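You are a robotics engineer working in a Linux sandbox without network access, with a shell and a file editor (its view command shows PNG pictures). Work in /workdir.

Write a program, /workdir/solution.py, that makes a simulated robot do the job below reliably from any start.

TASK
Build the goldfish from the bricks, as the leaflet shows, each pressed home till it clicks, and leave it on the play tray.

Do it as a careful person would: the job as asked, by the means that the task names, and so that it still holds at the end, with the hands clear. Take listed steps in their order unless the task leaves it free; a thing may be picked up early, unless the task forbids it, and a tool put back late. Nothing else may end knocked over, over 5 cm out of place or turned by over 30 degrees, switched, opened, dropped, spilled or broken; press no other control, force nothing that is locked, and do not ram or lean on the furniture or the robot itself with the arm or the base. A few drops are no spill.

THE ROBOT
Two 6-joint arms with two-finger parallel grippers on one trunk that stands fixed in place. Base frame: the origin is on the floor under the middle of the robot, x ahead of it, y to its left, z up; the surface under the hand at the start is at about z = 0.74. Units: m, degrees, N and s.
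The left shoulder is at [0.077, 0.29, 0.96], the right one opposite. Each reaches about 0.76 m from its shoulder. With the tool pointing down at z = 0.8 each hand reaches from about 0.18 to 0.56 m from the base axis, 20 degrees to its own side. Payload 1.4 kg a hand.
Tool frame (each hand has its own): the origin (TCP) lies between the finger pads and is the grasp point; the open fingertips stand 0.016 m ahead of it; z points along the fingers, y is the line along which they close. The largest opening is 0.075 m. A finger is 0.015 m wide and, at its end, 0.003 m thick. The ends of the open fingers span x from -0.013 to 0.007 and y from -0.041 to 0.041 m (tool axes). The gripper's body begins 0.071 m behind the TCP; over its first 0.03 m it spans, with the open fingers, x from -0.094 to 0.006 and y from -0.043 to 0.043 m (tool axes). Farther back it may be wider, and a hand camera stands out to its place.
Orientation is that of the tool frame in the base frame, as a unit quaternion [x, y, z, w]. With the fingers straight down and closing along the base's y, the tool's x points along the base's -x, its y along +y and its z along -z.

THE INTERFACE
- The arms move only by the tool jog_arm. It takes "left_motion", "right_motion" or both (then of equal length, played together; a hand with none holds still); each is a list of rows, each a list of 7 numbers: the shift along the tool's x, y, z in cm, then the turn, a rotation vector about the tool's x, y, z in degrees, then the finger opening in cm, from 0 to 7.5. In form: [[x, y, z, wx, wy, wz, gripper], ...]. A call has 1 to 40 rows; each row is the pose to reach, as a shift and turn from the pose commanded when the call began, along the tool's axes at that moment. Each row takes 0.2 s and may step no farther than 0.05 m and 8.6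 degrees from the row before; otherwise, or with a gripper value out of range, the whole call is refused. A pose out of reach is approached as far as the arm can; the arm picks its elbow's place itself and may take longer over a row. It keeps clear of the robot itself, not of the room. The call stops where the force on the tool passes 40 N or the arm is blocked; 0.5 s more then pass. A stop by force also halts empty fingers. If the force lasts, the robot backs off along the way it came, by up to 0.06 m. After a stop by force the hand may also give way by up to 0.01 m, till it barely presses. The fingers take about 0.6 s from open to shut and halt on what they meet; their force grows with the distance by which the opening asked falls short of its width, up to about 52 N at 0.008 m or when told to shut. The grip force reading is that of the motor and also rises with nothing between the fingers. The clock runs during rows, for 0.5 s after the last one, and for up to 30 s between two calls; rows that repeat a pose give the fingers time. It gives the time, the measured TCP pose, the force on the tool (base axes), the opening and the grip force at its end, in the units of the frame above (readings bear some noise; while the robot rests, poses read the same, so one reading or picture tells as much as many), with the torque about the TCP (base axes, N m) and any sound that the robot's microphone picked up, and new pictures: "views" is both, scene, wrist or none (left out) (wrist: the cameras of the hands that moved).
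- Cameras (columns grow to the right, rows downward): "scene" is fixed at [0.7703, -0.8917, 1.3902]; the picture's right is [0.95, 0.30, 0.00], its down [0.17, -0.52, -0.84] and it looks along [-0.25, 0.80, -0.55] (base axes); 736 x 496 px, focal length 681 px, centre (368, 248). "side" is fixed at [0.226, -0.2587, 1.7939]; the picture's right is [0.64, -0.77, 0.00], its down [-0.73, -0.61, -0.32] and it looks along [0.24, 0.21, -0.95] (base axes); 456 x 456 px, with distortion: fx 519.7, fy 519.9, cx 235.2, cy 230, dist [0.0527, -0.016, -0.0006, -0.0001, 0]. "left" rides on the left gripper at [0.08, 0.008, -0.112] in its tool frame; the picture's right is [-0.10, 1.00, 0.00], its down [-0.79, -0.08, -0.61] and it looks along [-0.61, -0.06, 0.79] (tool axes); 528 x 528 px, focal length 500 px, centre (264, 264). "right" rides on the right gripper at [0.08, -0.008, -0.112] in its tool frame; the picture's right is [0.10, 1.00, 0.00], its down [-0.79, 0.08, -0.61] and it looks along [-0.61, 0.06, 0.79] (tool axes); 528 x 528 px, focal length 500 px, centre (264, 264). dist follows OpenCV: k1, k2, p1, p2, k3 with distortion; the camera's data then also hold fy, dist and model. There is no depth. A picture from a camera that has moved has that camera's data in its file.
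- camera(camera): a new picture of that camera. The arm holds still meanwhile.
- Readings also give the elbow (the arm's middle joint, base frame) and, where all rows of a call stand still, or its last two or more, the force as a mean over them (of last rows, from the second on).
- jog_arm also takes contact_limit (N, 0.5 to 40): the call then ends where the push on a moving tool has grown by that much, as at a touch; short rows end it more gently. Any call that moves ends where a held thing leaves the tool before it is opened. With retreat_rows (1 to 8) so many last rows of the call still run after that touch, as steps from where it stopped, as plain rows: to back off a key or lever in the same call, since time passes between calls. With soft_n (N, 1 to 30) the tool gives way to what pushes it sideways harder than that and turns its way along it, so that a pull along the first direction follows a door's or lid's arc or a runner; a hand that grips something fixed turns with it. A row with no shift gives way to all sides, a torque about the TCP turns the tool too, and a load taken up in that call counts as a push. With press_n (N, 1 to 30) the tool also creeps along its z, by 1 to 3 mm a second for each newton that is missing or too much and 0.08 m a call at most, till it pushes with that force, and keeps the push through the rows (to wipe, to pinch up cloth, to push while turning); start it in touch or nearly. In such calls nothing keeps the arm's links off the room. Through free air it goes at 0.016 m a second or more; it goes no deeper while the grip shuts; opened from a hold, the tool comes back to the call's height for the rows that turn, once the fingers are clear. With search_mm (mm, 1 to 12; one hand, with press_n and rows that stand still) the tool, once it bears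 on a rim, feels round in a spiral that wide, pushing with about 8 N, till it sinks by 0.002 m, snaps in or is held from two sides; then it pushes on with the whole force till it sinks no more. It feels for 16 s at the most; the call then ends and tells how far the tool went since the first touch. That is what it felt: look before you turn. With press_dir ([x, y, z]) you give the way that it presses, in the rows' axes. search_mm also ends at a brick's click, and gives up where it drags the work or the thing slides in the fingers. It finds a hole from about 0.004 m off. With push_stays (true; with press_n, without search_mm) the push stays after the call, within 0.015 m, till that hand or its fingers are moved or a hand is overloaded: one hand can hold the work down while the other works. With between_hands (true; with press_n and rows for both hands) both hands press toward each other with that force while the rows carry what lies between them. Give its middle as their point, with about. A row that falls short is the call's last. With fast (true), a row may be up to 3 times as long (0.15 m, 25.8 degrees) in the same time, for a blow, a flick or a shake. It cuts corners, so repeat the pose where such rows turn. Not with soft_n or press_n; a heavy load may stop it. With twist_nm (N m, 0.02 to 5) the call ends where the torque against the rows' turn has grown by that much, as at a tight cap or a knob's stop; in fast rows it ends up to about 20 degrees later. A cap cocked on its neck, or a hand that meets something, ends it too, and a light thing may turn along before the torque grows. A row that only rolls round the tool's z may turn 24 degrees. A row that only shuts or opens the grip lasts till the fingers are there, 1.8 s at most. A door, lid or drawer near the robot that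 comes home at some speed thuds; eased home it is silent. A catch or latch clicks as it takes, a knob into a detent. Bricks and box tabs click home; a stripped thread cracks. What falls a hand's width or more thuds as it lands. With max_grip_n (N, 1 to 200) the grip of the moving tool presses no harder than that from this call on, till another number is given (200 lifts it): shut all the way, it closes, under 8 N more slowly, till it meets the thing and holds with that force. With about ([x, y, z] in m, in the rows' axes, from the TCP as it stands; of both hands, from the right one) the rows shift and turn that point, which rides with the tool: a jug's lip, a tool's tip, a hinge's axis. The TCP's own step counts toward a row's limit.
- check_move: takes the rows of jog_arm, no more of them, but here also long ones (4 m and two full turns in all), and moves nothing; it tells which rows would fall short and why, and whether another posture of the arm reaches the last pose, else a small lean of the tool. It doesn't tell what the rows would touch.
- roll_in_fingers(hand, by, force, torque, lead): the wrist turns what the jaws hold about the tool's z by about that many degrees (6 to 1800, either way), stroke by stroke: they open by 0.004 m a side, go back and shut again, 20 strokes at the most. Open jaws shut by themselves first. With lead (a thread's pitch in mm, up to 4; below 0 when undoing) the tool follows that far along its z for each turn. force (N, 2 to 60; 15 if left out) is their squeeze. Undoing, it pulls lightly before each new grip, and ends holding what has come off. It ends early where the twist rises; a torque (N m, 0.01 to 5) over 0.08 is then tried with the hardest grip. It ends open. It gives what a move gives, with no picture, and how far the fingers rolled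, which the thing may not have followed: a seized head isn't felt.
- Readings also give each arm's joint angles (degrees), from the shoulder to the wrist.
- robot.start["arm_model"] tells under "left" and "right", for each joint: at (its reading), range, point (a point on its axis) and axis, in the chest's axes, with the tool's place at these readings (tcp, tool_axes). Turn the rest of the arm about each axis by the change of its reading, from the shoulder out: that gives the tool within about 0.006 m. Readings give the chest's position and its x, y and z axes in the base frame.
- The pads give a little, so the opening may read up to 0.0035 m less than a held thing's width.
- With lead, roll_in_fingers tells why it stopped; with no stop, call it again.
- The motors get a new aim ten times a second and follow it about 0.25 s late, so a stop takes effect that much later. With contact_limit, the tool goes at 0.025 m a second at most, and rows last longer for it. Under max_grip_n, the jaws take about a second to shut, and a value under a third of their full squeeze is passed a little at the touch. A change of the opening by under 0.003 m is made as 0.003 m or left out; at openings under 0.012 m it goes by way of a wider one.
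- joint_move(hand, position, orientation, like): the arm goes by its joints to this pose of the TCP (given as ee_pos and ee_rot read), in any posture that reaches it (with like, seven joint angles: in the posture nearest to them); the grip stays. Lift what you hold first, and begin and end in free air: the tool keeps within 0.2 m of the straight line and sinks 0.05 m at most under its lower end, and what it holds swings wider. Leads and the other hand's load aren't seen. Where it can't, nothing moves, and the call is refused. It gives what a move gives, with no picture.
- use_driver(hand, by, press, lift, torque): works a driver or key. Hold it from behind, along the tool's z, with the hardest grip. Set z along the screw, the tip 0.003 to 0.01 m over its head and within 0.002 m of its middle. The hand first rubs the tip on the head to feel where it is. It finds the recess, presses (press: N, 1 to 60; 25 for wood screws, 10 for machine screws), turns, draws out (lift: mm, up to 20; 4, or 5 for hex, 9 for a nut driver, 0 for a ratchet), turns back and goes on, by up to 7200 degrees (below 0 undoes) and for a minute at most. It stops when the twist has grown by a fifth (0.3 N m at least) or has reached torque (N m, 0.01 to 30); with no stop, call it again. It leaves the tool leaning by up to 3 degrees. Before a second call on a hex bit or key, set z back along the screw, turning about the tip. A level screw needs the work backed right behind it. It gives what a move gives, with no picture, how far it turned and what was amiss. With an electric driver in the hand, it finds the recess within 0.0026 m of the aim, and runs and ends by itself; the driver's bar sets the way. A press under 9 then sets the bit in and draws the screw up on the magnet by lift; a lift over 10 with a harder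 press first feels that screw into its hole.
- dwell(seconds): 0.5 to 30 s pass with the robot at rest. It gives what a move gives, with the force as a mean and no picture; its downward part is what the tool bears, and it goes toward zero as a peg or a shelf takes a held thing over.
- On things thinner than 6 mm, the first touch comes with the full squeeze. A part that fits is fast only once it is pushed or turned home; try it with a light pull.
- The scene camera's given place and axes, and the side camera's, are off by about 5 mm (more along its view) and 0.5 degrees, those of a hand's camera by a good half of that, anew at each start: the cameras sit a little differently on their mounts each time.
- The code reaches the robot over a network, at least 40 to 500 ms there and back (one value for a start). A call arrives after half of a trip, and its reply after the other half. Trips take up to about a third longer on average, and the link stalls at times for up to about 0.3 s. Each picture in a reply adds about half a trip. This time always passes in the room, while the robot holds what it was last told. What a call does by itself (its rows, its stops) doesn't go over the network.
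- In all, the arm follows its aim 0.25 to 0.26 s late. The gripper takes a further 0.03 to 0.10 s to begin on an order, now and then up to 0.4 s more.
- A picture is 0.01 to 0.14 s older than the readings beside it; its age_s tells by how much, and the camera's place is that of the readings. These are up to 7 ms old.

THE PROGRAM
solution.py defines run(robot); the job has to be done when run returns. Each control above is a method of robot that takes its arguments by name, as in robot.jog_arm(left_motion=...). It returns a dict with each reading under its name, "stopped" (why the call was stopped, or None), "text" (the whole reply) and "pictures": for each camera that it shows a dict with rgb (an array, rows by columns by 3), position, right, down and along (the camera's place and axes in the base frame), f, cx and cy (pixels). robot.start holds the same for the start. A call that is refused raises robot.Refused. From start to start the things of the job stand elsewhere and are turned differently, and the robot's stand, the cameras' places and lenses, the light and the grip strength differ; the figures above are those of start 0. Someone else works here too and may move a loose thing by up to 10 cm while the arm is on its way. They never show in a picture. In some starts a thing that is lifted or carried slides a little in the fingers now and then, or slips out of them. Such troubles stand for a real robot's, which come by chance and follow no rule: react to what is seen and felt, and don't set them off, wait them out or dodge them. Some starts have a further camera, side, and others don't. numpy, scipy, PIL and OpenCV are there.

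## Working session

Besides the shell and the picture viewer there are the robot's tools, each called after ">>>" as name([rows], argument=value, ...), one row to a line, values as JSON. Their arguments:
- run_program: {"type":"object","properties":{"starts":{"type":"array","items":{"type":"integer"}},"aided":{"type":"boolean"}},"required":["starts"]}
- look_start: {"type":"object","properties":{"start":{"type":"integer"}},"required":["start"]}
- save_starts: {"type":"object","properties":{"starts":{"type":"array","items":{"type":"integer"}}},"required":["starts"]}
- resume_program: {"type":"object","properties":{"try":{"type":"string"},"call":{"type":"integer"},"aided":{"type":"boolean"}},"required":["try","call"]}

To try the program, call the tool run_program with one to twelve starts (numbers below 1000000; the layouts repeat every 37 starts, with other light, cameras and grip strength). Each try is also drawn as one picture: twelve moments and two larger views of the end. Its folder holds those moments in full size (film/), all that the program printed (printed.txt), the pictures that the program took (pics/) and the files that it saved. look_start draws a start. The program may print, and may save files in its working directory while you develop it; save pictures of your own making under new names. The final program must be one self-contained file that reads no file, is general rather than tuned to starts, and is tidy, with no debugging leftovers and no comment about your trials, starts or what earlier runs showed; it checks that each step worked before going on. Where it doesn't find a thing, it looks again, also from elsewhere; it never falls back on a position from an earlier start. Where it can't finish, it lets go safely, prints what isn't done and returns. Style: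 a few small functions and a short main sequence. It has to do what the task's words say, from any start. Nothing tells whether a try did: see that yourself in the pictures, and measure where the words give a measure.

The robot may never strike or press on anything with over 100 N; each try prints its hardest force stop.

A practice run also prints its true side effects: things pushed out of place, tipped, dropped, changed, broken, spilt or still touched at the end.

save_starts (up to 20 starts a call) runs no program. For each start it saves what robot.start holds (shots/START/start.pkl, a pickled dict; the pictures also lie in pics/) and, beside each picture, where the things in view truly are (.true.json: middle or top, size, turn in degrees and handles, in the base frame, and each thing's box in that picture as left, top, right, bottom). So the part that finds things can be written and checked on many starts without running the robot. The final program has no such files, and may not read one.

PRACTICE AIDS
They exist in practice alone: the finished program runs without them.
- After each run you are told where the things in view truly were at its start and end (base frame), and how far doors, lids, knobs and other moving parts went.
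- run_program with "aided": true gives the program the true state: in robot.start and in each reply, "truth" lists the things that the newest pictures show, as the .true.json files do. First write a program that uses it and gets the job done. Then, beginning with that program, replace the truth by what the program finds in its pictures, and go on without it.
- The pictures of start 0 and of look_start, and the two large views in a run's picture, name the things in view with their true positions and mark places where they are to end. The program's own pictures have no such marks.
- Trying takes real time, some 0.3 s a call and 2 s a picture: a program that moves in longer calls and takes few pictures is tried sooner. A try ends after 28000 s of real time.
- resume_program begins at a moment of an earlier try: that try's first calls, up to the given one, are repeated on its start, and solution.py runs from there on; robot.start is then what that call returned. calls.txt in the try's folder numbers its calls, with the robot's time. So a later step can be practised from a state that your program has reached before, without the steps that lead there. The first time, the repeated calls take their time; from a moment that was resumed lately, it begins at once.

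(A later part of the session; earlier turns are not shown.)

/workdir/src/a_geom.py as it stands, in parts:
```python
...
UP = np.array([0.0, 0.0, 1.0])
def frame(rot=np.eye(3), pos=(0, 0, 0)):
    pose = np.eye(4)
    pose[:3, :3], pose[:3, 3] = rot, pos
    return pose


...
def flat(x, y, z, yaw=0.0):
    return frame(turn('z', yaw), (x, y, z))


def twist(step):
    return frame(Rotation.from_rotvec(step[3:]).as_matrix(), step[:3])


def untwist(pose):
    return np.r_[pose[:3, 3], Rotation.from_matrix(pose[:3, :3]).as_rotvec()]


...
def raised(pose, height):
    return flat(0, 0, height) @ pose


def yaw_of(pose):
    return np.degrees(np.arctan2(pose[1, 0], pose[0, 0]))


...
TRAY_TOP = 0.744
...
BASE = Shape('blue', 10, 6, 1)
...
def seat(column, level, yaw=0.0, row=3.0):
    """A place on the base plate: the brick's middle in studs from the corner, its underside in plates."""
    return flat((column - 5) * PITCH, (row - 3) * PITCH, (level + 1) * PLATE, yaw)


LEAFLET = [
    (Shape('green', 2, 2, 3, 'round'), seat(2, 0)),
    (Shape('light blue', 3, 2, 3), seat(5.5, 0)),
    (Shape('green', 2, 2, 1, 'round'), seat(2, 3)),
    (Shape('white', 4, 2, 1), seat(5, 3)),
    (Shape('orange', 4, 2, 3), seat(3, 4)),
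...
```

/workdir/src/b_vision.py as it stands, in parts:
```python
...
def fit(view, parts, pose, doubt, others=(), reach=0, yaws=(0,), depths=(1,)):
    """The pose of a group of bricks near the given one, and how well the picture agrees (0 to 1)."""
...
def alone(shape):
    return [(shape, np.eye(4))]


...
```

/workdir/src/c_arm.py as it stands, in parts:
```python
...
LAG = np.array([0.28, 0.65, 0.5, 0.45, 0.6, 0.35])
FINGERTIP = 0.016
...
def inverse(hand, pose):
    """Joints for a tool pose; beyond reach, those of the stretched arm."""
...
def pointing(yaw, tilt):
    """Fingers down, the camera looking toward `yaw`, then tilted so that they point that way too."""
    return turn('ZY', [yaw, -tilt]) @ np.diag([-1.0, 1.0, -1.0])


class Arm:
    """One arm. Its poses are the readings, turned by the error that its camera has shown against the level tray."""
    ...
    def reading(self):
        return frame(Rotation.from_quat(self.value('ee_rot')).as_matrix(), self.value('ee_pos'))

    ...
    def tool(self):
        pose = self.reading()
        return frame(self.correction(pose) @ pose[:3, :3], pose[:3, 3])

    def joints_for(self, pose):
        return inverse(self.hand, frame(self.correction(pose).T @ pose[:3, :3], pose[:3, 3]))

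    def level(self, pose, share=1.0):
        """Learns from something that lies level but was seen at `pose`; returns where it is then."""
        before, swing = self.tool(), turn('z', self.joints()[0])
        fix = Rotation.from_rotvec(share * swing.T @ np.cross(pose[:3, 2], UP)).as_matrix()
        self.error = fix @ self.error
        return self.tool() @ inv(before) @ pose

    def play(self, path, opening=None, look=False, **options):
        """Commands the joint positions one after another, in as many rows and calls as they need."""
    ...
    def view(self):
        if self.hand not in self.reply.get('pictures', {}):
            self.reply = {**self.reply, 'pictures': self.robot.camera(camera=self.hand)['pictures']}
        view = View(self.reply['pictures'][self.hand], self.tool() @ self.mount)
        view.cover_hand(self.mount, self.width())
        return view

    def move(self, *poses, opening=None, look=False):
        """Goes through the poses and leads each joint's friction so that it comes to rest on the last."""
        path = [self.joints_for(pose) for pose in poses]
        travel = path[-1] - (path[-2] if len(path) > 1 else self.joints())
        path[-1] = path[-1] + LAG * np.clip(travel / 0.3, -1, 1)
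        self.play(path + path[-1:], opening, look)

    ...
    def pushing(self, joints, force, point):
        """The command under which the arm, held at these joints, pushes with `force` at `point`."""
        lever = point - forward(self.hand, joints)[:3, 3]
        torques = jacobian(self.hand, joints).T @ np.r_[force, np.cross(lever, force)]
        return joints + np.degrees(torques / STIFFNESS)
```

```bash
cd /workdir; cat src/a_geom.py src/b_vision.py src/c_arm.py
```

```text
"""Builds the brick goldfish on the blue base plate with two soft arms and their hand cameras."""
import cv2
import numpy as np
from numpy.linalg import inv, norm
from scipy.spatial.transform import Rotation

# ---------------------------------------------------------------- frames

UP = np.array([0.0, 0.0, 1.0])


def frame(rot=np.eye(3), pos=(0, 0, 0)):
    pose = np.eye(4)
    pose[:3, :3], pose[:3, 3] = rot, pos
    return pose


def turn(axes, degrees):
    return Rotation.from_euler(axes, degrees, degrees=True).as_matrix()


def flat(x, y, z, yaw=0.0):
    return frame(turn('z', yaw), (x, y, z))


def twist(step):
    return frame(Rotation.from_rotvec(step[3:]).as_matrix(), step[:3])


def untwist(pose):
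    return np.r_[pose[:3, 3], Rotation.from_matrix(pose[:3, :3]).as_rotvec()]


def apply(pose, points):
    return points @ pose[:3, :3].T + pose[:3, 3]


def raised(pose, height):
    return flat(0, 0, height) @ pose


def yaw_of(pose):
    return np.degrees(np.arctan2(pose[1, 0], pose[0, 0]))


def lean_of(pose):
    return np.degrees(np.arccos(np.clip(pose[2, 2], -1, 1)))


def wrap(angle, period=360.0):
    return (angle + period / 2) % period - period / 2


def segment(a, b, step=0.002):
    """Points on a straight edge, each with the edge's direction."""
    a, b = np.array(a, float), np.array(b, float)
    count = max(int(norm(b - a) / step), 1)
    along = (np.arange(count)[:, None] + 0.5) / count
    return np.hstack([a + along * (b - a), np.tile((b - a) / norm(b - a), (count, 1))])


def circle(x, y, z, radius, count):
    a = (np.arange(count) + 0.5) * 2 * np.pi / count
    return np.stack([x + radius * np.cos(a), y + radius * np.sin(a), z + 0 * a,
                     -np.sin(a), np.cos(a), 0 * a], 1)


# ---------------------------------------------------------------- bricks

PITCH, PLATE, SEAM = 0.016, 0.0064, 0.00025
STUD_HEIGHT, STUD_RADIUS, STUD_BORE = 0.004, 0.00468, 0.00288
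TRAY_TOP = 0.744


class Shape:
    """A kind of brick. Origin: the middle of its underside; a slope runs down toward +x."""

    def __init__(self, colour, length, width, plates, form='box'):
        self.colour, self.length, self.width, self.form = colour, length, width, form
        self.name = f"{colour} {width}x{length} " + {'box': '', 'round': 'round ', 'slope': 'sloped '}[form] \
            + ('plate' if plates == 1 else 'brick')
        a, b, h = length * PITCH / 2 - SEAM, width * PITCH / 2 - SEAM, plates * PLATE
        self.half, self.height = np.array([a, b]), h
        self.period = 360.0 if form == 'slope' else 90.0 if length == width else 180.0
        self.studs = np.array([((i - (length - 1) / 2) * PITCH, (j - (width - 1) / 2) * PITCH)
                               for i in range(1 if form == 'slope' else length) for j in range(width)])
        self.cylinders = np.array([(x, y, STUD_RADIUS, h, h + STUD_HEIGHT) for x, y in self.studs]
                                  + [(0, 0, a, 0, h)] * (form == 'round'))
        edges, planes = [], []
        if form == 'round':
            edges += [circle(0, 0, z, a, 24 * length) for z in (0, h)]
            self.corners = np.vstack(edges)[::3, :3]
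        else:
            front = [(a, PLATE), (PITCH - SEAM - a, h)] if form == 'slope' else [(a, h)]
            profile = [(-a, 0), (a, 0), *front, (-a, h)]
            planes += [(0, 1, 0, b), (0, -1, 0, b)]
            for (x0, z0), (x1, z1) in zip(profile, profile[1:] + profile[:1]):
                edges += [segment((x0, y, z0), (x1, y, z1)) for y in (-b, b)]
                edges.append(segment((x0, -b, z0), (x0, b, z0)))
                normal = np.array([z1 - z0, 0, x0 - x1]) / np.hypot(z1 - z0, x0 - x1)
                planes.append((*normal, normal @ (x0, 0, z0)))
            self.corners = np.array([(x, y, z) for x, z in profile for y in (-b, b)])
        for x, y in self.studs:
            edges += [circle(x, y, h + STUD_HEIGHT, STUD_RADIUS, 16), circle(x, y, h, STUD_RADIUS, 16),
                      circle(x, y, h + STUD_HEIGHT, STUD_BORE, 16)]
        self.edges, self.planes = np.vstack(edges), np.array(planes)

    def outline(self, eye):
        """The fixed edges, and the flanks of the round parts as they show from `eye`."""
        x, y, radius, low, high = self.cylinders.T
        bearing = np.arctan2(eye[1] - y, eye[0] - x)
        spread = np.arccos(np.minimum(radius / np.hypot(eye[0] - x, eye[1] - y), 1))
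        edges = [self.edges]
        for a in (bearing - spread, bearing + spread):
            for share in (np.arange(8) + 0.5) / 8:
                keep = (high - low > 0.005) | (int(share * 8) % 4 == 2)
                edges.append(np.stack([x + radius * np.cos(a), y + radius * np.sin(a),
                                       low + share * (high - low), 0 * a, 0 * a, 1 + 0 * a], 1)[keep])
        return np.vstack(edges)

    def hides(self, points, eye, grow):
        """Which of the points this brick, grown by `grow`, covers as seen from `eye`."""
        ray, (x, y, radius, low, high) = eye - points + 1e-9, self.cylinders.T
        dx, dy = points[:, :1] - x, points[:, 1:2] - y
        a, b = ray[:, :1] ** 2 + ray[:, 1:2] ** 2, dx * ray[:, :1] + dy * ray[:, 1:2]
        root = np.sqrt(np.maximum(b * b - a * (dx * dx + dy * dy - (radius + grow) ** 2), 0))
        below, above = (low - grow - points[:, 2:]) / ray[:, 2:], (high + grow - points[:, 2:]) / ray[:, 2:]
        enter = np.maximum((-b - root) / a, np.minimum(below, above)).clip(0)
        leave = np.minimum((-b + root) / a, np.maximum(below, above)).clip(None, 1)
        hidden = (enter < leave).any(1)
        if len(self.planes):
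            rate = ray @ self.planes[:, :3].T
            cross = (self.planes[:, 3] + grow - points @ self.planes[:, :3].T) / rate
            hidden |= np.where(rate < 0, cross, 0).max(1).clip(0) < np.where(rate > 0, cross, 1).min(1).clip(None, 1)
        return hidden


BASE = Shape('blue', 10, 6, 1)
ORANGE_SLOPE = Shape('orange', 2, 2, 3, 'slope')
EYE = Shape('black', 1, 1, 3, 'round')


def seat(column, level, yaw=0.0, row=3.0):
    """A place on the base plate: the brick's middle in studs from the corner, its underside in plates."""
    return flat((column - 5) * PITCH, (row - 3) * PITCH, (level + 1) * PLATE, yaw)


LEAFLET = [
    (Shape('green', 2, 2, 3, 'round'), seat(2, 0)),
    (Shape('light blue', 3, 2, 3), seat(5.5, 0)),
    (Shape('green', 2, 2, 1, 'round'), seat(2, 3)),
    (Shape('white', 4, 2, 1), seat(5, 3)),
    (Shape('orange', 4, 2, 3), seat(3, 4)),
    (Shape('orange', 3, 2, 3), seat(6.5, 4)),
    (Shape('yellow', 4, 2, 1), seat(5, 7, 90)),
    (Shape('orange', 4, 2, 1), seat(2, 7)),
    (Shape('orange', 3, 2, 1), seat(7.5, 7)),
    (ORANGE_SLOPE, seat(3, 8, 180)),
    (Shape('orange', 2, 2, 3), seat(5, 8)),
    (Shape('red', 2, 2, 3, 'slope'), seat(1, 8)),
    (Shape('white', 2, 1, 3), seat(6.5, 8, 90)),
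    (EYE, seat(7.5, 8, row=2.5)),
    (EYE, seat(7.5, 8, row=3.5)),
    (Shape('red', 3, 2, 3, 'slope'), seat(4.5, 11, 180)),
    (ORANGE_SLOPE, seat(7, 11)),
]


# ---------------------------------------------------------------- fitting outlines to pictures

# A finger's rim in tool axes, y counted outward from its inner face: up the flared side, over the tip, down its back.
FINGER = np.array([(-28.5, 0.5, -10), (-6.6, 0.1, 15.9), (4.8, 0.1, 16), (5.5, 2.6, 16),
                   (5.7, 7.45, -11.4), (6.2, 14.7, -30)]) / 1000
FINGER_ROOT = np.array([(6.5, 30, -56), (-67, 30, -56), (-67, 0, -56), (6.5, 0, -56)]) / 1000
GRIPPER_ROW = 400


def finger(points, opening, side):
    return (points + (0, opening / 2, 0)) * (1, side, 1)


def camera_pose(picture):
    axes = np.stack([picture['right'], picture['down'], picture['along']], 1)
    return frame(Rotation.from_matrix(axes).as_matrix(), picture['position'])


def sample(image, pixels):
    pixels = pixels.astype(np.float32)
    return cv2.remap(image, pixels[..., 0], pixels[..., 1], cv2.INTER_LINEAR)


class View:
    """A picture with its camera's pose, its colour gradients and the part of it that isn't covered."""

    def __init__(self, picture, pose=None):
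        self.rgb, self.focal = np.ascontiguousarray(picture['rgb']), picture['f']
        self.centre = np.array([picture['cx'], picture['cy']]) - 0.5
        self.pose = camera_pose(picture) if pose is None else pose
        light = cv2.GaussianBlur(np.log(self.rgb.astype(np.float32) + 20), (0, 0), 0.9)
        self.gx, self.gy = cv2.Sobel(light, -1, 1, 0, scale=1 / 8), cv2.Sobel(light, -1, 0, 1, scale=1 / 8)
        self.free = np.zeros(self.rgb.shape[:2], np.uint8)
        self.free[4:-4, 4:-4] = 1
        self.slants = None

    def pixels(self, points):
        """Where points given in the camera's axes show."""
        return points[..., :2] / np.maximum(points[..., 2:], 0.01) * self.focal + self.centre

    def show(self, points):
        return self.pixels(apply(inv(self.pose), points))

    def cover_hand(self, mount, opening):
        self.free[GRIPPER_ROW:] = 0
        for side in (1, -1):
            for piece in (FINGER[:5], np.r_[FINGER[[0, 4, 5]], FINGER_ROOT]):
                corners = self.pixels(apply(inv(mount), finger(piece, opening, side)))
                hull = cv2.convexHull(np.round(corners).astype(np.int32))
                cv2.fillConvexPoly(self.free, hull, 0)
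                cv2.polylines(self.free, [hull], True, 0, 7)

    def edge_maps(self):
        """For eight directions, how clearly an edge facing that way runs through each pixel."""
        if self.slants is None:
            maps = []
            for angle in np.arange(8, dtype=np.float32) * np.float32(np.pi / 8):
                c, s = np.cos(angle), np.sin(angle)
                clear = (norm(self.gx * c + self.gy * s, axis=2) - norm(self.gx * s - self.gy * c, axis=2)).clip(0)
                maps.append(np.where(self.free, cv2.GaussianBlur(clear / (clear + 0.03), (0, 0), 1.2), 0.1))
            self.slants = np.array(maps, np.float32)
        return self.slants


def visible_edges(view, parts, pose, others=()):
    """Edge points of the parts, in the axes of `pose`, that neither they nor the others hide."""
    eye, edges = apply(inv(pose), view.pose[:3, 3]), []
    for shape, place in parts:
        own = shape.outline(apply(inv(place), eye))
        edges.append(np.hstack([apply(place, own[:, :3]), own[:, 3:] @ place[:3, :3].T]))
    edges = np.vstack(edges)
    edges = edges[sample(view.free, view.show(apply(pose, edges[:, :3]))[None])[0] > 0]
    screens = [(shape, inv(place), -0.0002) for shape, place in parts]
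    for shape, into, grow in screens + [(shape, inv(place) @ pose, 0.001) for shape, place in others]:
        edges = edges[~shape.hides(apply(into, edges[:, :3]), apply(into, eye), grow)]
    return edges


def project(view, edges, pose):
    into = inv(view.pose) @ pose
    points = apply(into, edges[:, :3])
    pixels = view.pixels(points)
    along = view.pixels(points + 1e-4 * edges[:, 3:] @ into[:3, :3].T) - pixels
    return points, pixels, along[:, ::-1] * (1, -1) / (norm(along, axis=1)[:, None] + 1e-12)


def nearest_edges(view, pixels, normals, spread):
    """How far along each normal the picture has a like edge, and how well that one agrees."""
    offsets = np.arange(-np.ceil(2.5 * spread) - 1, np.ceil(2.5 * spread) + 1.01, 0.5)
    spots = pixels[:, None] + offsets[:, None] * normals[:, None]
    gx, gy = sample(view.gx, spots), sample(view.gy, spots)
    nx, ny = normals.astype(np.float32).T[:, :, None, None]
    across, along = norm(gx * nx + gy * ny, axis=2), norm(gx * ny - gy * nx, axis=2)
    clear = (across - along).clip(0)[:, 1:-1]
    peak = (across[:, 1:-1] >= across[:, :-2]) & (across[:, 1:-1] > across[:, 2:])
    merit = peak * clear / (clear + 0.05) * np.exp(-0.5 * (offsets[1:-1] / spread) ** 2)
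    rows, best = np.arange(len(pixels)), merit.argmax(1)
    a, b, c = (across[rows, best + k] for k in range(3))
    return offsets[best + 1] + 0.25 * np.clip((a - c) / (a - 2 * b + c - 1e-9), -1, 1), merit[rows, best]


def snap(view, edges_at, pose, doubt, prior=None, spreads=(3, 3, 2, 2, 1.5, 1.5, 1, 1, 1, 1)):
    """Pulls a pose onto the picture's edges. `doubt`: how far it may be from the prior (m, rad; own axes)."""
    prior, stiffness = pose if prior is None else prior, np.diag(np.asarray(doubt, float) ** -2)
    for count, spread in enumerate(spreads):
        if count % 4 == 0:
            edges = edges_at(pose)
        if len(edges) < 20:
            return pose, 0.0
        points, pixels, normals = project(view, edges, pose)
        shift, weight = nearest_edges(view, pixels, normals, spread)
        pull = np.c_[normals, -(normals * points[:, :2]).sum(1) / points[:, 2]] * view.focal / points[:, 2:]
        pull = pull @ view.pose[:3, :3].T @ pose[:3, :3]
        rates = np.c_[pull, np.cross(edges[:, :3], pull)]
        pose = pose @ twist(np.linalg.solve((rates.T * weight) @ rates + stiffness,
                                            (rates.T * weight) @ shift - stiffness @ untwist(inv(prior) @ pose)))
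    return pose, float(weight.mean())


def slide(view, edges, pose, reach):
    """The pose shifted across the picture by up to `reach` pixels to where its edges agree best."""
    if len(edges) < 20:
        return pose, 0.0
    points, pixels, normals = project(view, edges[::len(edges) // 700 + 1], pose)
    maps = np.pad(view.edge_maps(), ((0, 0), (reach, reach), (reach, reach)), constant_values=0.1)
    slants = np.round(np.arctan2(normals[:, 1], normals[:, 0]) / np.pi * 8).astype(int) % 8
    size, total = 2 * reach + 1, 0
    for (x, y), slant in zip(np.round(pixels).astype(int).clip(0, np.array(view.free.shape[::-1]) - 1), slants):
        total = total + maps[slant, y:y + size, x:x + size]
    y, x = np.unravel_index(total.argmax(), total.shape)
    shift = view.pose[:3, :2] @ (x - reach, y - reach) * points[:, 2].mean() / view.focal
    return frame(pos=shift) @ pose, float(total[y, x]) / len(pixels)


def fit(view, parts, pose, doubt, others=(), reach=0, yaws=(0,), depths=(1,)):
    """The pose of a group of bricks near the given one, and how well the picture agrees (0 to 1)."""
    def edges_at(place):
        return visible_edges(view, parts, place, others)

    start = pose
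    if reach:
        eye = view.pose[:3, 3]
        guesses = [frame(pos=(pose[:3, 3] - eye) * (depth - 1)) @ pose @ flat(0, 0, 0, yaw)
                   for yaw in yaws for depth in depths]
        start = max((slide(view, edges_at(guess), guess, reach) for guess in guesses), key=lambda hit: hit[1])[0]
    return snap(view, edges_at, start, doubt, prior=pose)


def alone(shape):
    return [(shape, np.eye(4))]


def calibrate(view, tool, opening):
    """The camera's true place on the hand, from where the fingers show in its picture."""
    rims = [finger(FINGER, opening, side) for side in (1, -1)]
    edges = np.vstack([segment(a, b, 0.001) for rim in rims for a, b in zip(rim, rim[1:])])
    guesses = [frame(pos=view.pose[:3, 2] * depth) @ tool for depth in np.arange(-3, 4) * 0.003]
    start = max((slide(view, edges, guess, 30) for guess in guesses), key=lambda hit: hit[1])[0]
    seen, merit = snap(view, lambda _: edges, start, [0.003] * 3 + [0.004] * 3, prior=tool)
    return inv(seen) @ view.pose, merit


# ---------------------------------------------------------------- the arms

ROOT = {'left': np.array([0.06, 0.3, 0.96]), 'right': np.array([0.06, -0.3, 0.96])}
UPPER_ARM, FOREARM, WRIST, HAND, FINGER_SET, SHOULDER_SET, ELBOW_SET = 0.264, 0.2522, 0.0741, 0.1662, 0.044, 0.02, 13.76
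# Joints, in degrees: bearing, shoulder, elbow, wrist pitch, wrist side, roll.
LOWEST, HIGHEST = np.array([-140, -60, 30, -84, -80, -112]), np.array([140, 106, 165, 84, 80, 112])
STIFFNESS = np.array([80, 75, 75, 10, 10, 10])
LAG = np.array([0.28, 0.65, 0.5, 0.45, 0.6, 0.35])
FINGERTIP = 0.016


def forward(hand, joints):
    bearing, shoulder, elbow, pitch, side, roll = np.radians(joints)
    out = np.array([np.cos(bearing), np.sin(bearing), 0])

    def link(angle):
        return np.sin(angle) * out + np.cos(angle) * UP

    total = shoulder + elbow + pitch
    z = np.cos(side) * link(total) + np.sin(side) * np.array([-out[1], out[0], 0])
    x = np.cos(roll) * link(total + np.pi / 2) + np.sin(roll) * np.cross(z, link(total + np.pi / 2))
    wrist = ROOT[hand] + SHOULDER_SET * out + UPPER_ARM * link(shoulder) \
        + FOREARM * link(shoulder + elbow - np.radians(ELBOW_SET)) + WRIST * link(total)
    return frame(np.stack([x, np.cross(z, x), z], 1), wrist + HAND * z + FINGER_SET * x)


def inverse(hand, pose):
    """Joints for a tool pose; beyond reach, those of the stretched arm."""
    x, z = pose[:3, 0], pose[:3, 2]
    wrist = pose[:3, 3] - FINGER_SET * x - HAND * z - ROOT[hand]
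    bearing = np.arctan2(wrist[1], wrist[0])
    out = np.array([np.cos(bearing), np.sin(bearing), 0])
    down = np.array([z @ out, z[2]]) / np.hypot(z @ out, z[2])
    span = np.array([wrist @ out - SHOULDER_SET, wrist[2]]) - WRIST * down
    length = np.clip(norm(span), 0.05, UPPER_ARM + FOREARM - 1e-6)
    elbow = np.arccos((length ** 2 - UPPER_ARM ** 2 - FOREARM ** 2) / (2 * UPPER_ARM * FOREARM)) + np.radians(ELBOW_SET)
    shoulder = np.arctan2(*span) - np.arccos((UPPER_ARM ** 2 + length ** 2 - FOREARM ** 2) / (2 * UPPER_ARM * length))
    unrolled = down[1] * out - down[0] * UP
    return np.degrees([bearing, shoulder, elbow, np.arctan2(*down) % (2 * np.pi) - shoulder - elbow,
                       np.arcsin(z[1] * out[0] - z[0] * out[1]), np.arctan2(x @ np.cross(z, unrolled), x @ unrolled)])


def leeway(hand, pose):
    """Degrees to the nearest joint limit; negative where the pose is out of reach."""
    joints = inverse(hand, pose)
    return min((joints - LOWEST).min(), (HIGHEST - joints).min())


def jacobian(hand, joints):
    here, columns = forward(hand, joints), []
    for step in np.eye(6) * 0.01:
        there = forward(hand, joints + step)
        columns.append(np.r_[there[:3, 3] - here[:3, 3], untwist(there @ inv(here))[3:]] / np.radians(0.01))
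    return np.array(columns).T


def pointing(yaw, tilt):
    """Fingers down, the camera looking toward `yaw`, then tilted so that they point that way too."""
    return turn('ZY', [yaw, -tilt]) @ np.diag([-1.0, 1.0, -1.0])


class Arm:
    """One arm. Its poses are the readings, turned by the error that its camera has shown against the level tray."""

    def __init__(self, robot, hand):
        self.robot, self.hand, self.reply = robot, hand, robot.start
        self.error, self.opening, self.heard = np.eye(3), 0.075, ''
        self.command = self.reading()
        view = View(robot.start['pictures'][hand])
        self.mount, self.mount_merit = calibrate(view, self.reading(), self.width())

    def value(self, name):
        return self.reply[f'{self.hand}_{name}']

    def width(self):
        return self.value('grip_width')

    def reading(self):
        return frame(Rotation.from_quat(self.value('ee_rot')).as_matrix(), self.value('ee_pos'))

    def joints(self):
        return inverse(self.hand, self.reading())

    def correction(self, pose):
        swing = turn('z', inverse(self.hand, pose)[0])
        return swing @ self.error @ swing.T

    def tool(self):
        pose = self.reading()
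        return frame(self.correction(pose) @ pose[:3, :3], pose[:3, 3])

    def joints_for(self, pose):
        return inverse(self.hand, frame(self.correction(pose).T @ pose[:3, :3], pose[:3, 3]))

    def level(self, pose, share=1.0):
        """Learns from something that lies level but was seen at `pose`; returns where it is then."""
        before, swing = self.tool(), turn('z', self.joints()[0])
        fix = Rotation.from_rotvec(share * swing.T @ np.cross(pose[:3, 2], UP)).as_matrix()
        self.error = fix @ self.error
        return self.tool() @ inv(before) @ pose

    def play(self, path, opening=None, look=False, **options):
        """Commands the joint positions one after another, in as many rows and calls as they need."""
        self.opening = self.opening if opening is None else opening
        poses, last = [], inverse(self.hand, self.command)
        for joints in path:
            step = untwist(inv(forward(self.hand, last)) @ forward(self.hand, joints))
            count = int(max(norm(step[:3]) / 0.03, norm(step[3:]) / 0.1, np.abs(joints - last).max() / 6)) + 1
            poses += [forward(self.hand, last + (joints - last) * k / count) for k in range(1, count + 1)]
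            last = joints
        for first in range(0, len(poses), 40):
            batch = poses[first:first + 40]
            steps = [untwist(inv(self.command) @ pose) for pose in batch]
            rows = [[*(step[:3] * 100), *np.degrees(step[3:]), self.opening * 100] for step in steps]
            if look and first + 40 >= len(poses):
                options['views'] = 'wrist'
            self.reply = self.robot.jog_arm(**{f'{self.hand}_motion': rows}, **options)
            self.command = batch[-1]
            if self.reply['stopped']:
                break

    def view(self):
        if self.hand not in self.reply.get('pictures', {}):
            self.reply = {**self.reply, 'pictures': self.robot.camera(camera=self.hand)['pictures']}
        view = View(self.reply['pictures'][self.hand], self.tool() @ self.mount)
        view.cover_hand(self.mount, self.width())
        return view

    def move(self, *poses, opening=None, look=False):
        """Goes through the poses and leads each joint's friction so that it comes to rest on the last."""
        path = [self.joints_for(pose) for pose in poses]
        travel = path[-1] - (path[-2] if len(path) > 1 else self.joints())
        path[-1] = path[-1] + LAG * np.clip(travel / 0.3, -1, 1)
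        self.play(path + path[-1:], opening, look)

    def settle(self, pose, within=0.0007, height=0.0015, tries=6):
        """Nudges the sticking joints until the readings are at the pose."""
        goal = self.joints_for(pose)
        for _ in range(tries):
            miss = pose[:3, 3] - self.tool()[:3, 3]
            joints = self.joints()
            if norm(miss[:2]) < within and abs(miss[2]) < height and np.abs(goal - joints)[3:].max() < 1.0:
                return True
            want, lead = goal - joints, inverse(self.hand, self.command) - joints
            push = np.sign(want) * np.maximum(np.sign(want) * lead, 0.7 * LAG)
            target = joints + want + np.where(np.abs(want) > 0.06, push, lead - want)
            self.play([target, target])
        return False

    def pushing(self, joints, force, point):
        """The command under which the arm, held at these joints, pushes with `force` at `point`."""
        lever = point - forward(self.hand, joints)[:3, 3]
        torques = jacobian(self.hand, joints).T @ np.r_[force, np.cross(lever, force)]
        return joints + np.degrees(torques / STIFFNESS)
```

```bash
cd /workdir; cat dev/tap.py dev/x3.py
```

```text
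import pickle, time
class Tap:
    """dev only: records every call"""
    def __init__(s, robot):
        s._r, s.start, s.Refused, s.log = robot, robot.start, robot.Refused, [('start', {}, robot.start)]
    def __getattr__(s, name):
        def call(**kw):
            r = getattr(s._r, name)(**kw); s.log.append((name, kw, r)); return r
        return call
    def save(s):
        pickle.dump(s.log, open('log.pkl', 'wb'))
np.set_printoptions(precision=2, suppress=True, linewidth=170)
def mm(T): 
    e = untwist(T); return np.r_[e[:3] * 1000, np.degrees(e[3:])]
def extra(r): return [l for l in r['text'].split('\n') if not l.startswith(('left_', 'right_', 'chest', 'clock', 'left joints', 'right joints'))], r['stopped']
def pick(a, shape, guess, yaw, tilt, depth, opening):
    grip = frame(pointing(yaw, tilt))
    grip[:3, 3] = np.array([0, 0, depth + 0.005 * abs(np.sin(np.radians(tilt)))]) - grip[:3, 2] * FINGERTIP
    pose = guess
    a.move(raised(pose @ grip, 0.07), raised(pose @ grip, 0.035), opening=opening, look=True)
    pose, m = fit(a.view(), alone(shape), pose, [.01, .01, .005, .02, .02, .1], reach=50, yaws=(-4, 0, 4), depths=(.97, 1, 1.03))
    print('seen', mm(pose), m)
    pose = flat(*pose[:3, 3], yaw_of(pose))
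    a.move(raised(pose @ grip, 0.012)); a.settle(raised(pose @ grip, 0.012), 0.001)
    pose, m = fit(a.view(), alone(shape), pose, [.005, .005, .005, .02, .02, .1], reach=15)
    print('seen', mm(pose), m)
    pose = flat(*pose[:3, 3], yaw_of(pose))
    a.move(pose @ grip); ok = a.settle(pose @ grip, 0.001, 0.001)
    q = inverse(a.hand, a.command)
    a.play([q] * 5, opening=0.0, look=True)
    print('closed', ok, a.width(), a.value('grip_force'), extra(a.reply))
    pose, m = fit(a.view(), alone(shape), pose, [.003] * 3 + [.03] * 3, reach=12)
    held = inv(a.tool()) @ pose
    print('held', mm(grip @ held), m)
    a.move(raised(a.tool(), 0.06), look=True)
    pose, m = fit(a.view(), alone(shape), a.tool() @ held, [.003] * 3 + [.03] * 3, reach=12)
    held = inv(a.tool()) @ pose
    print('held', mm(grip @ held), m)
    return held
def observe(a, shape, held, parts, base, wide=False):
    v = a.view()
    brick, m1 = fit(v, alone(shape), a.tool() @ held, [.002] * 3 + [.03] * 3, reach=8)
    base, m2 = fit(v, parts, base, [.01] * 3 + [.1] * 3, [(shape, brick)], reach=35 if wide else 12, yaws=(-2, 0, 2) if wide else (0,))
    return inv(a.tool()) @ brick, base, (round(m1, 2), round(m2, 2))
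def attempt(a, shape, held, parts, base, place, offset, forces):
    goal = place @ flat(offset[0], offset[1], 0, offset[2])
    a.move(raised(base @ goal, 0.03) @ inv(held), raised(base @ goal, 0.008) @ inv(held))
    for k in range(5):
        n = len(a.robot.log)
        ok = a.settle(raised(base @ goal, 0.007) @ inv(held), 0.0005)
        n = len(a.robot.log) - n
        held, base, m = observe(a, shape, held, parts, base)
        e = mm(inv(base @ goal) @ a.tool() @ held); print('  hover', ok, n, e, m)
        if norm(e[:2]) < 0.6: break
    q0 = a.joints()
    tool = base @ goal @ inv(held)
    q = a.joints_for(tool); travel = q - q0
    for F in forces:
        qq = a.pushing(q, -F * UP, (base @ goal)[:3, 3]) + LAG * np.clip(travel / .3, -1, 1)
        last = inverse(a.hand, a.command)
        a.play([last + (qq - last) * k / 5 for k in (1, 2, 3, 4, 5, 5, 5)], look=True)
        old = base
        held2, base, m = observe(a, shape, held, parts, base)
        e = mm(inv(base @ place) @ a.tool() @ held2)
        print('  F', F, e, m, 'slip', mm(inv(held) @ held2), 'base', mm(inv(old) @ base)[[0, 1, 5]], a.value('mean force'), extra(a.reply), len(a.robot.log) - 1)
        held = held2
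        if 'click' in a.reply['text']: break
    done = e[2] < 0.6
    q = a.joints(); a.play([q, q])
    if done:
        a.play([q] * 4, opening=min(a.width() + 0.012, 0.075))
    a.move(raised(a.tool(), 0.04))
    return done, held, base
def run(robot):
    robot = Tap(robot)
    try:
        t = time.time()
        a = Arm(robot, 'right'); print(mm(a.mount), a.mount_merit)
        base = flat(0.458, 0.015, TRAY_TOP, 88); parts = alone(BASE)
        a.move(frame(pointing(90, 10), (0.45, 0.0, 0.84)), look=True)
        base, m = fit(a.view(), parts, base, [.01] * 3 + [.1] * 3, reach=50, yaws=(-3, 0, 3), depths=(.97, 1, 1.03))
        base = a.level(base); print('base', mm(base), m)
        jobs = [(LEAFLET[5][0], flat(.538, -.198, TRAY_TOP, 90), seat(5.5, 0), 0.008, [(0, 3, 0), (0, 2, 0), (0, 1, 0), (0, 0, 0)]),
                (LEAFLET[10][0], flat(.417, -.187, TRAY_TOP, 84), seat(2, 0), 0.008, [(3, 0, 0), (2, 0, 0), (1, 0, 0), (0, 0, 0)]),
                (LEAFLET[6][0], flat(.475, -.206, TRAY_TOP, 87), seat(5, 3), 0.0012, [(0, 0, 5), (0, 0, 3), (0, 0, 0), (0, 0, 0)]),
                (LEAFLET[2][0], flat(.481, -.127, TRAY_TOP, 89), seat(2, 3), 0.0012, [(1.5, 1.5, 0), (1, 1, 0), (0, 0, 0)])]
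        for shape, guess, place, depth, offsets in jobs:
            print(shape.name)
            held = pick(a, shape, guess, 0, 10, depth, 0.05)
            a.move(raised(base @ place, 0.05) @ inv(held), look=True)
            held, base, m = observe(a, shape, held, parts, base, True); base = a.level(base); print('base', mm(base), m)
            for o in offsets:
                print(' offset', o)
                done, held, base = attempt(a, shape, held, parts, base, place, (o[0] / 1000, o[1] / 1000, o[2]), (2, 6, 12, 20, 28))
                if done: parts.append((shape, place)); break
            else: break
        print('real time', time.time() - t)
    finally:
        robot.save()
```

```bash
cd /workdir; python3 -c "
import json
d=json.load(open('shots/29/pics/000_scene.true.json'))
print(type(d)); print(json.dumps(d)[:1500])
"; ls runs/*; head -20 runs/009_start29/calls.txt; ls shots/29/pics
```

```text
<class 'dict'>
{"time_s": 0.0, "things": [{"name": "play tray", "top": [0.525, 0.013, 0.744], "size": [0.634, 0.274], "yaw": -93.0}, {"name": "blue base plate", "centre": [0.458, 0.015, 0.749], "size": [0.16, 0.096, 0.011], "yaw": 88.0, "tilt": 0, "foot_top_z": [0.744, 0.755], "box": [316, 233, 388, 306]}, {"name": "light blue two-by-three brick", "centre": [0.612, 0.029, 0.756], "size": [0.048, 0.032, 0.023], "yaw": -94.0, "tilt": 0, "foot_top_z": [0.744, 0.767], "box": [426, 233, 452, 261]}, {"name": "green round brick", "centre": [0.42, -0.12, 0.756], "size": [0.032, 0.032, 0.023], "yaw": -92.0, "tilt": 0, "foot_top_z": [0.744, 0.767], "box": [329, 314, 351, 340]}, {"name": "white two-by-four building plate", "centre": [0.502, 0.277, 0.749], "size": [0.064, 0.032, 0.011], "yaw": -90.0, "tilt": 0, "foot_top_z": [0.744, 0.755], "box": [338, 169, 360, 191]},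 {"name": "green round plate", "centre": [0.481, -0.127, 0.749], "size": [0.032, 0.032, 0.011], "yaw": 89.0, "tilt": 0, "foot_top_z": [0.744, 0.755], "box": [372, 317, 394, 337]}, {"name": "orange two-by-four brick", "centre": [0.562, 0.275, 0.756], "size": [0.064, 0.032, 0.023], "yaw": 88.0, "tilt": 0, "foot_top_z": [0.744, 0.767], "box": [368, 161, 390, 188]}, {"name": "orange two-by-three brick", "centre": [0.538, -0.198, 0.756], "size": [0.048, 0.032, 0.023], "yaw": 90.0, "tilt": 0, "foot_top_z": [0.744, 0.767], "box": [419, 336, 452, 375]}, {"name": "yellow two-by-four building plate", "centre": [0.475, -0.206, 0.749], "size": [0.06
runs/004_start4:
calls.txt
film.png
printed.txt
solution.py

runs/005_start21:
calls.txt
film.png
panel0.png
panel1.png
panel10.png
panel11.png
panel2.png
panel3.png
panel4.png
panel5.png
panel6.png
panel7.png
panel8.png
panel9.png
printed.txt
solution.py

runs/006_start29:
calls.txt
film.png
printed.txt
solution.py

runs/007_start13:
calls.txt
film.png
log.pkl
printed.txt
solution.py

runs/008_start29:
calls.txt
film.png
log.pkl
printed.txt
solution.py

runs/009_start29:
calls.txt
film.png
printed.txt
solution.py
1 4.2 s jog_arm
2 7.6 s jog_arm
3 8.9 s jog_arm
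4 9.9 s jog_arm
5 10.9 s jog_arm
6 11.9 s jog_arm
7 12.8 s jog_arm
8 13.8 s jog_arm
9 14.8 s jog_arm
10 14.9 s camera
11 16.1 s jog_arm
12 17.1 s jog_arm
13 18.9 s jog_arm
14 20.5 s jog_arm
15 23.4 s jog_arm
16 25.2 s jog_arm
17 26.2 s jog_arm
18 27.2 s jog_arm
19 28.2 s jog_arm
20 29.1 s jog_arm
000_left.json
000_left.png
000_left.true.json
000_right.json
000_right.png
000_right.true.json
000_scene.json
000_scene.png
000_scene.true.json
000_side.json
000_side.png
000_side.true.json
```

```bash
cd /workdir; cat > dev/tap.py <<'EOF'


import pickle, time, traceback
class Tap:
    """dev only: records every call"""
    def __init__(s, robot):
        s._r, s.start, s.Refused, s.t0 = robot, robot.start, robot.Refused, time.time()
        s.log = [('start', {}, s.slim(robot.start), 0, 0)]; s.notes = []
    def slim(s, r):
        return {**r, 'pictures': {k: {a: b for a, b in p.items() if a != 'rgb'} for k, p in (r.get('pictures') or {}).items()}}
    def __getattr__(s, name):
        def call(**kw):
            t = time.time(); r = getattr(s._r, name)(**kw); s.log.append((name, kw, s.slim(r), t - s.t0, time.time() - t)); return r
        return call
    def note(s, *a): s.notes.append((len(s.log) - 1,) + a)
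    def save(s):
        pickle.dump((s.log, s.notes), open('log.pkl', 'wb'))
        print('real time', round(time.time() - s.t0), 'in calls', round(sum(l[4] for l in s.log)), 'calls', len(s.log), 'pictures', sum(len(l[2]['pictures']) for l in s.log), 'clock', s.log[-1][2].get('clock'))
np.set_printoptions(precision=2, suppress=True, linewidth=170)
def mm(T): 
    e = untwist(T); return np.r_[e[:3] * 1000, np.degrees(e[3:])]
def extra(r): return [l for l in r['text'].split('\n') if not l.startswith(('left_', 'right_', 'chest', 'clock', 'left joints', 'right joints'))], r['stopped']
EOF
cat > dev/x4.py <<'EOF'
def pick(a, shape, guess, yaw, tilt, depth, opening):
    grip = frame(pointing(yaw, tilt))
    grip[:3, 3] = np.array([0, 0, depth + 0.005 * abs(np.sin(np.radians(tilt)))]) - grip[:3, 2] * FINGERTIP
    pose = guess
    a.move(raised(pose @ grip, 0.07), raised(pose @ grip, 0.035), opening=opening, look=True)
    pose, m = fit(a.view(), alone(shape), pose, [.01, .01, .005, .02, .02, .1], reach=50, yaws=(-4, 0, 4), depths=(.97, 1, 1.03))
    pose = flat(*pose[:3, 3], yaw_of(pose))
    a.move(raised(pose @ grip, 0.012), look=True)
    pose, m = fit(a.view(), alone(shape), pose, [.005, .005, .005, .02, .02, .1], reach=15)
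    pose = flat(*pose[:3, 3], yaw_of(pose))
    a.move(pose @ grip)
    q = inverse(a.hand, a.command)
    a.play([q] * 4, opening=0.0)
    held = inv(a.tool()) @ pose
    a.move(raised(a.tool(), 0.06), look=True)
    pose, m = fit(a.view(), alone(shape), a.tool() @ held, [.003] * 3 + [.03] * 3, reach=15)
    held = inv(a.tool()) @ pose
    print('held', mm(grip @ held), m)
    return held
def observe(a, shape, held, parts, base, wide=False):
    v = a.view()
    brick, m1 = fit(v, alone(shape), a.tool() @ held, [.002] * 3 + [.03] * 3, reach=8)
    b, m2 = fit(v, parts, base, [.01] * 3 + [.1] * 3, [(shape, brick)], reach=35 if wide else 20, yaws=(-2, 0, 2) if wide else (0,))
    if m2 < 0.45:
        b, m2 = fit(v, parts, base, [.01] * 3 + [.1] * 3, [(shape, brick)], reach=70, yaws=(-6, -4, -2, 0, 2, 4, 6))
    if min(m1, m2) < 0.4: raise RuntimeError(f'lost {m1} {m2}')
    return inv(a.tool()) @ brick, b, (round(m1, 2), round(m2, 2))
def run(robot):
    robot = Tap(robot)
    try:
        truth = {t['name']: t for t in (robot.start['truth']['things'] if isinstance(robot.start['truth'], dict) else robot.start['truth'])}
        def at(name): t = truth[name]; return flat(*t['centre'][:2], TRAY_TOP, t['yaw'] % 180)
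        a = Arm(robot, 'right'); print(mm(a.mount), a.mount_merit)
        base = at('blue base plate'); parts = alone(BASE)
        a.move(frame(pointing(90, 10), (0.45, 0.0, 0.84)), look=True)
        base, m = fit(a.view(), parts, base, [.01] * 3 + [.1] * 3, reach=50, yaws=(-3, 0, 3), depths=(.97, 1, 1.03))
        base = a.level(base); print('base', mm(base), m)
        shape, place = LEAFLET[5][0], seat(5.5, 0)
        held = pick(a, shape, at('orange two-by-three brick'), 0, 10, 0.009, 0.05)
        a.move(raised(base @ place, 0.05) @ inv(held), raised(base @ place, 0.02) @ inv(held), look=True)
        held, base, m = observe(a, shape, held, parts, base, True); base = a.level(base); print('base', mm(base), m)
        S = dict(held=held, base=base)
        def report(tag):
            old = S['base']
            S['held'], S['base'], m = observe(a, shape, S['held'], parts, S['base'])
            rel = inv(S['base'] @ place) @ a.tool() @ S['held']
            robot.note(tag, S['held'], S['base'], rel, a.error, a.mount)
            print(len(robot.log) - 1, tag, mm(rel), m, 'base', mm(inv(old) @ S['base'])[[0, 1, 5]], a.reply.get('right_mean force'), extra(a.reply), round(robot.log[-1][4], 1))
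            if 'click' in a.reply['text']: raise RuntimeError('clicked')
        def joints(x, y, z, rx=0, ry=0):
            return a.joints_for(S['base'] @ place @ twist(np.r_[np.array([x, y, z]) / 1000, np.radians([rx, ry, 0])]) @ inv(S['held']))
        def force(q, f): return a.pushing(q, S['base'][:3, :3] @ f, (S['base'] @ place)[:3, 3])
        def peck(x, y, rx=0, ry=0, F=2.5, z=4.5):
            q0 = a.joints(); up = a.joints_for(raised(a.tool(), 0.016))
            top, q = joints(x, y, 22, rx, ry), joints(x, y, z, rx, ry)
            lead = LAG * np.clip((q - top) / .3, -1, 1)
            end = force(q, (0, 0, -F)) + lead
            a.play([q0, up, top, top] + [joints(x, y, z + h, rx, ry) + lead for h in (10, 5, 2, 0, -2)] + [end, end], look=True)
            return lead
        rng = np.random.default_rng(int(robot.start['right_ee_pos'][0] * 1e4))
        for k in range(14):
            peck(0, 0); report('flat')
        for k in range(8):
            sx, sy = rng.choice([-1, 1], 2); T = 4.0 if k % 2 else 6.0; side = 2.0 if k < 4 else 3.5
            rx, ry = -sy * T, sx * T * 0.66
            print('corner', sx, sy, T, side)
            lead = peck(1.7 * sx, 1.7 * sy, rx, ry); report('tilt')
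            q = force(joints(0, 0, 4.0, rx, ry), (-side * sx, -side * sy, -2.5)) + lead; last = inverse(a.hand, a.command)
            a.play([last + (q - last) * k / 4 for k in (1, 2, 3, 4, 4)], look=True); report('drag')
            q = force(joints(0, 0, 3.0), (-side * sx, -side * sy, -2.5)) + lead; last = inverse(a.hand, a.command)
            a.play([last + (q - last) * k / 5 for k in (1, 2, 3, 4, 5, 5)], look=True); report('level')
        for k in range(3):
            peck(1.2, 1.2); report('flat')
            a.reply = robot.jog_arm(right_motion=[[0] * 7] * 2, press_n=6, search_mm=3, press_dir=list(a.command[:3, :3].T @ -UP), views='wrist')
            report('search')
            a.reply = robot.jog_arm(right_motion=[[0] * 7] * 2); print(mm(inv(a.reading()) @ a.command), a.reply.get('right_mean force'))
            a.command = a.reading()
    except Exception:
        traceback.print_exc(file=__import__('sys').stdout)
    finally:
        robot.save()
EOF
cat src/a_geom.py src/b_vision.py src/c_arm.py dev/tap.py dev/x4.py > solution.py; python3 -c "import solution"
```

```text
(no output)
```

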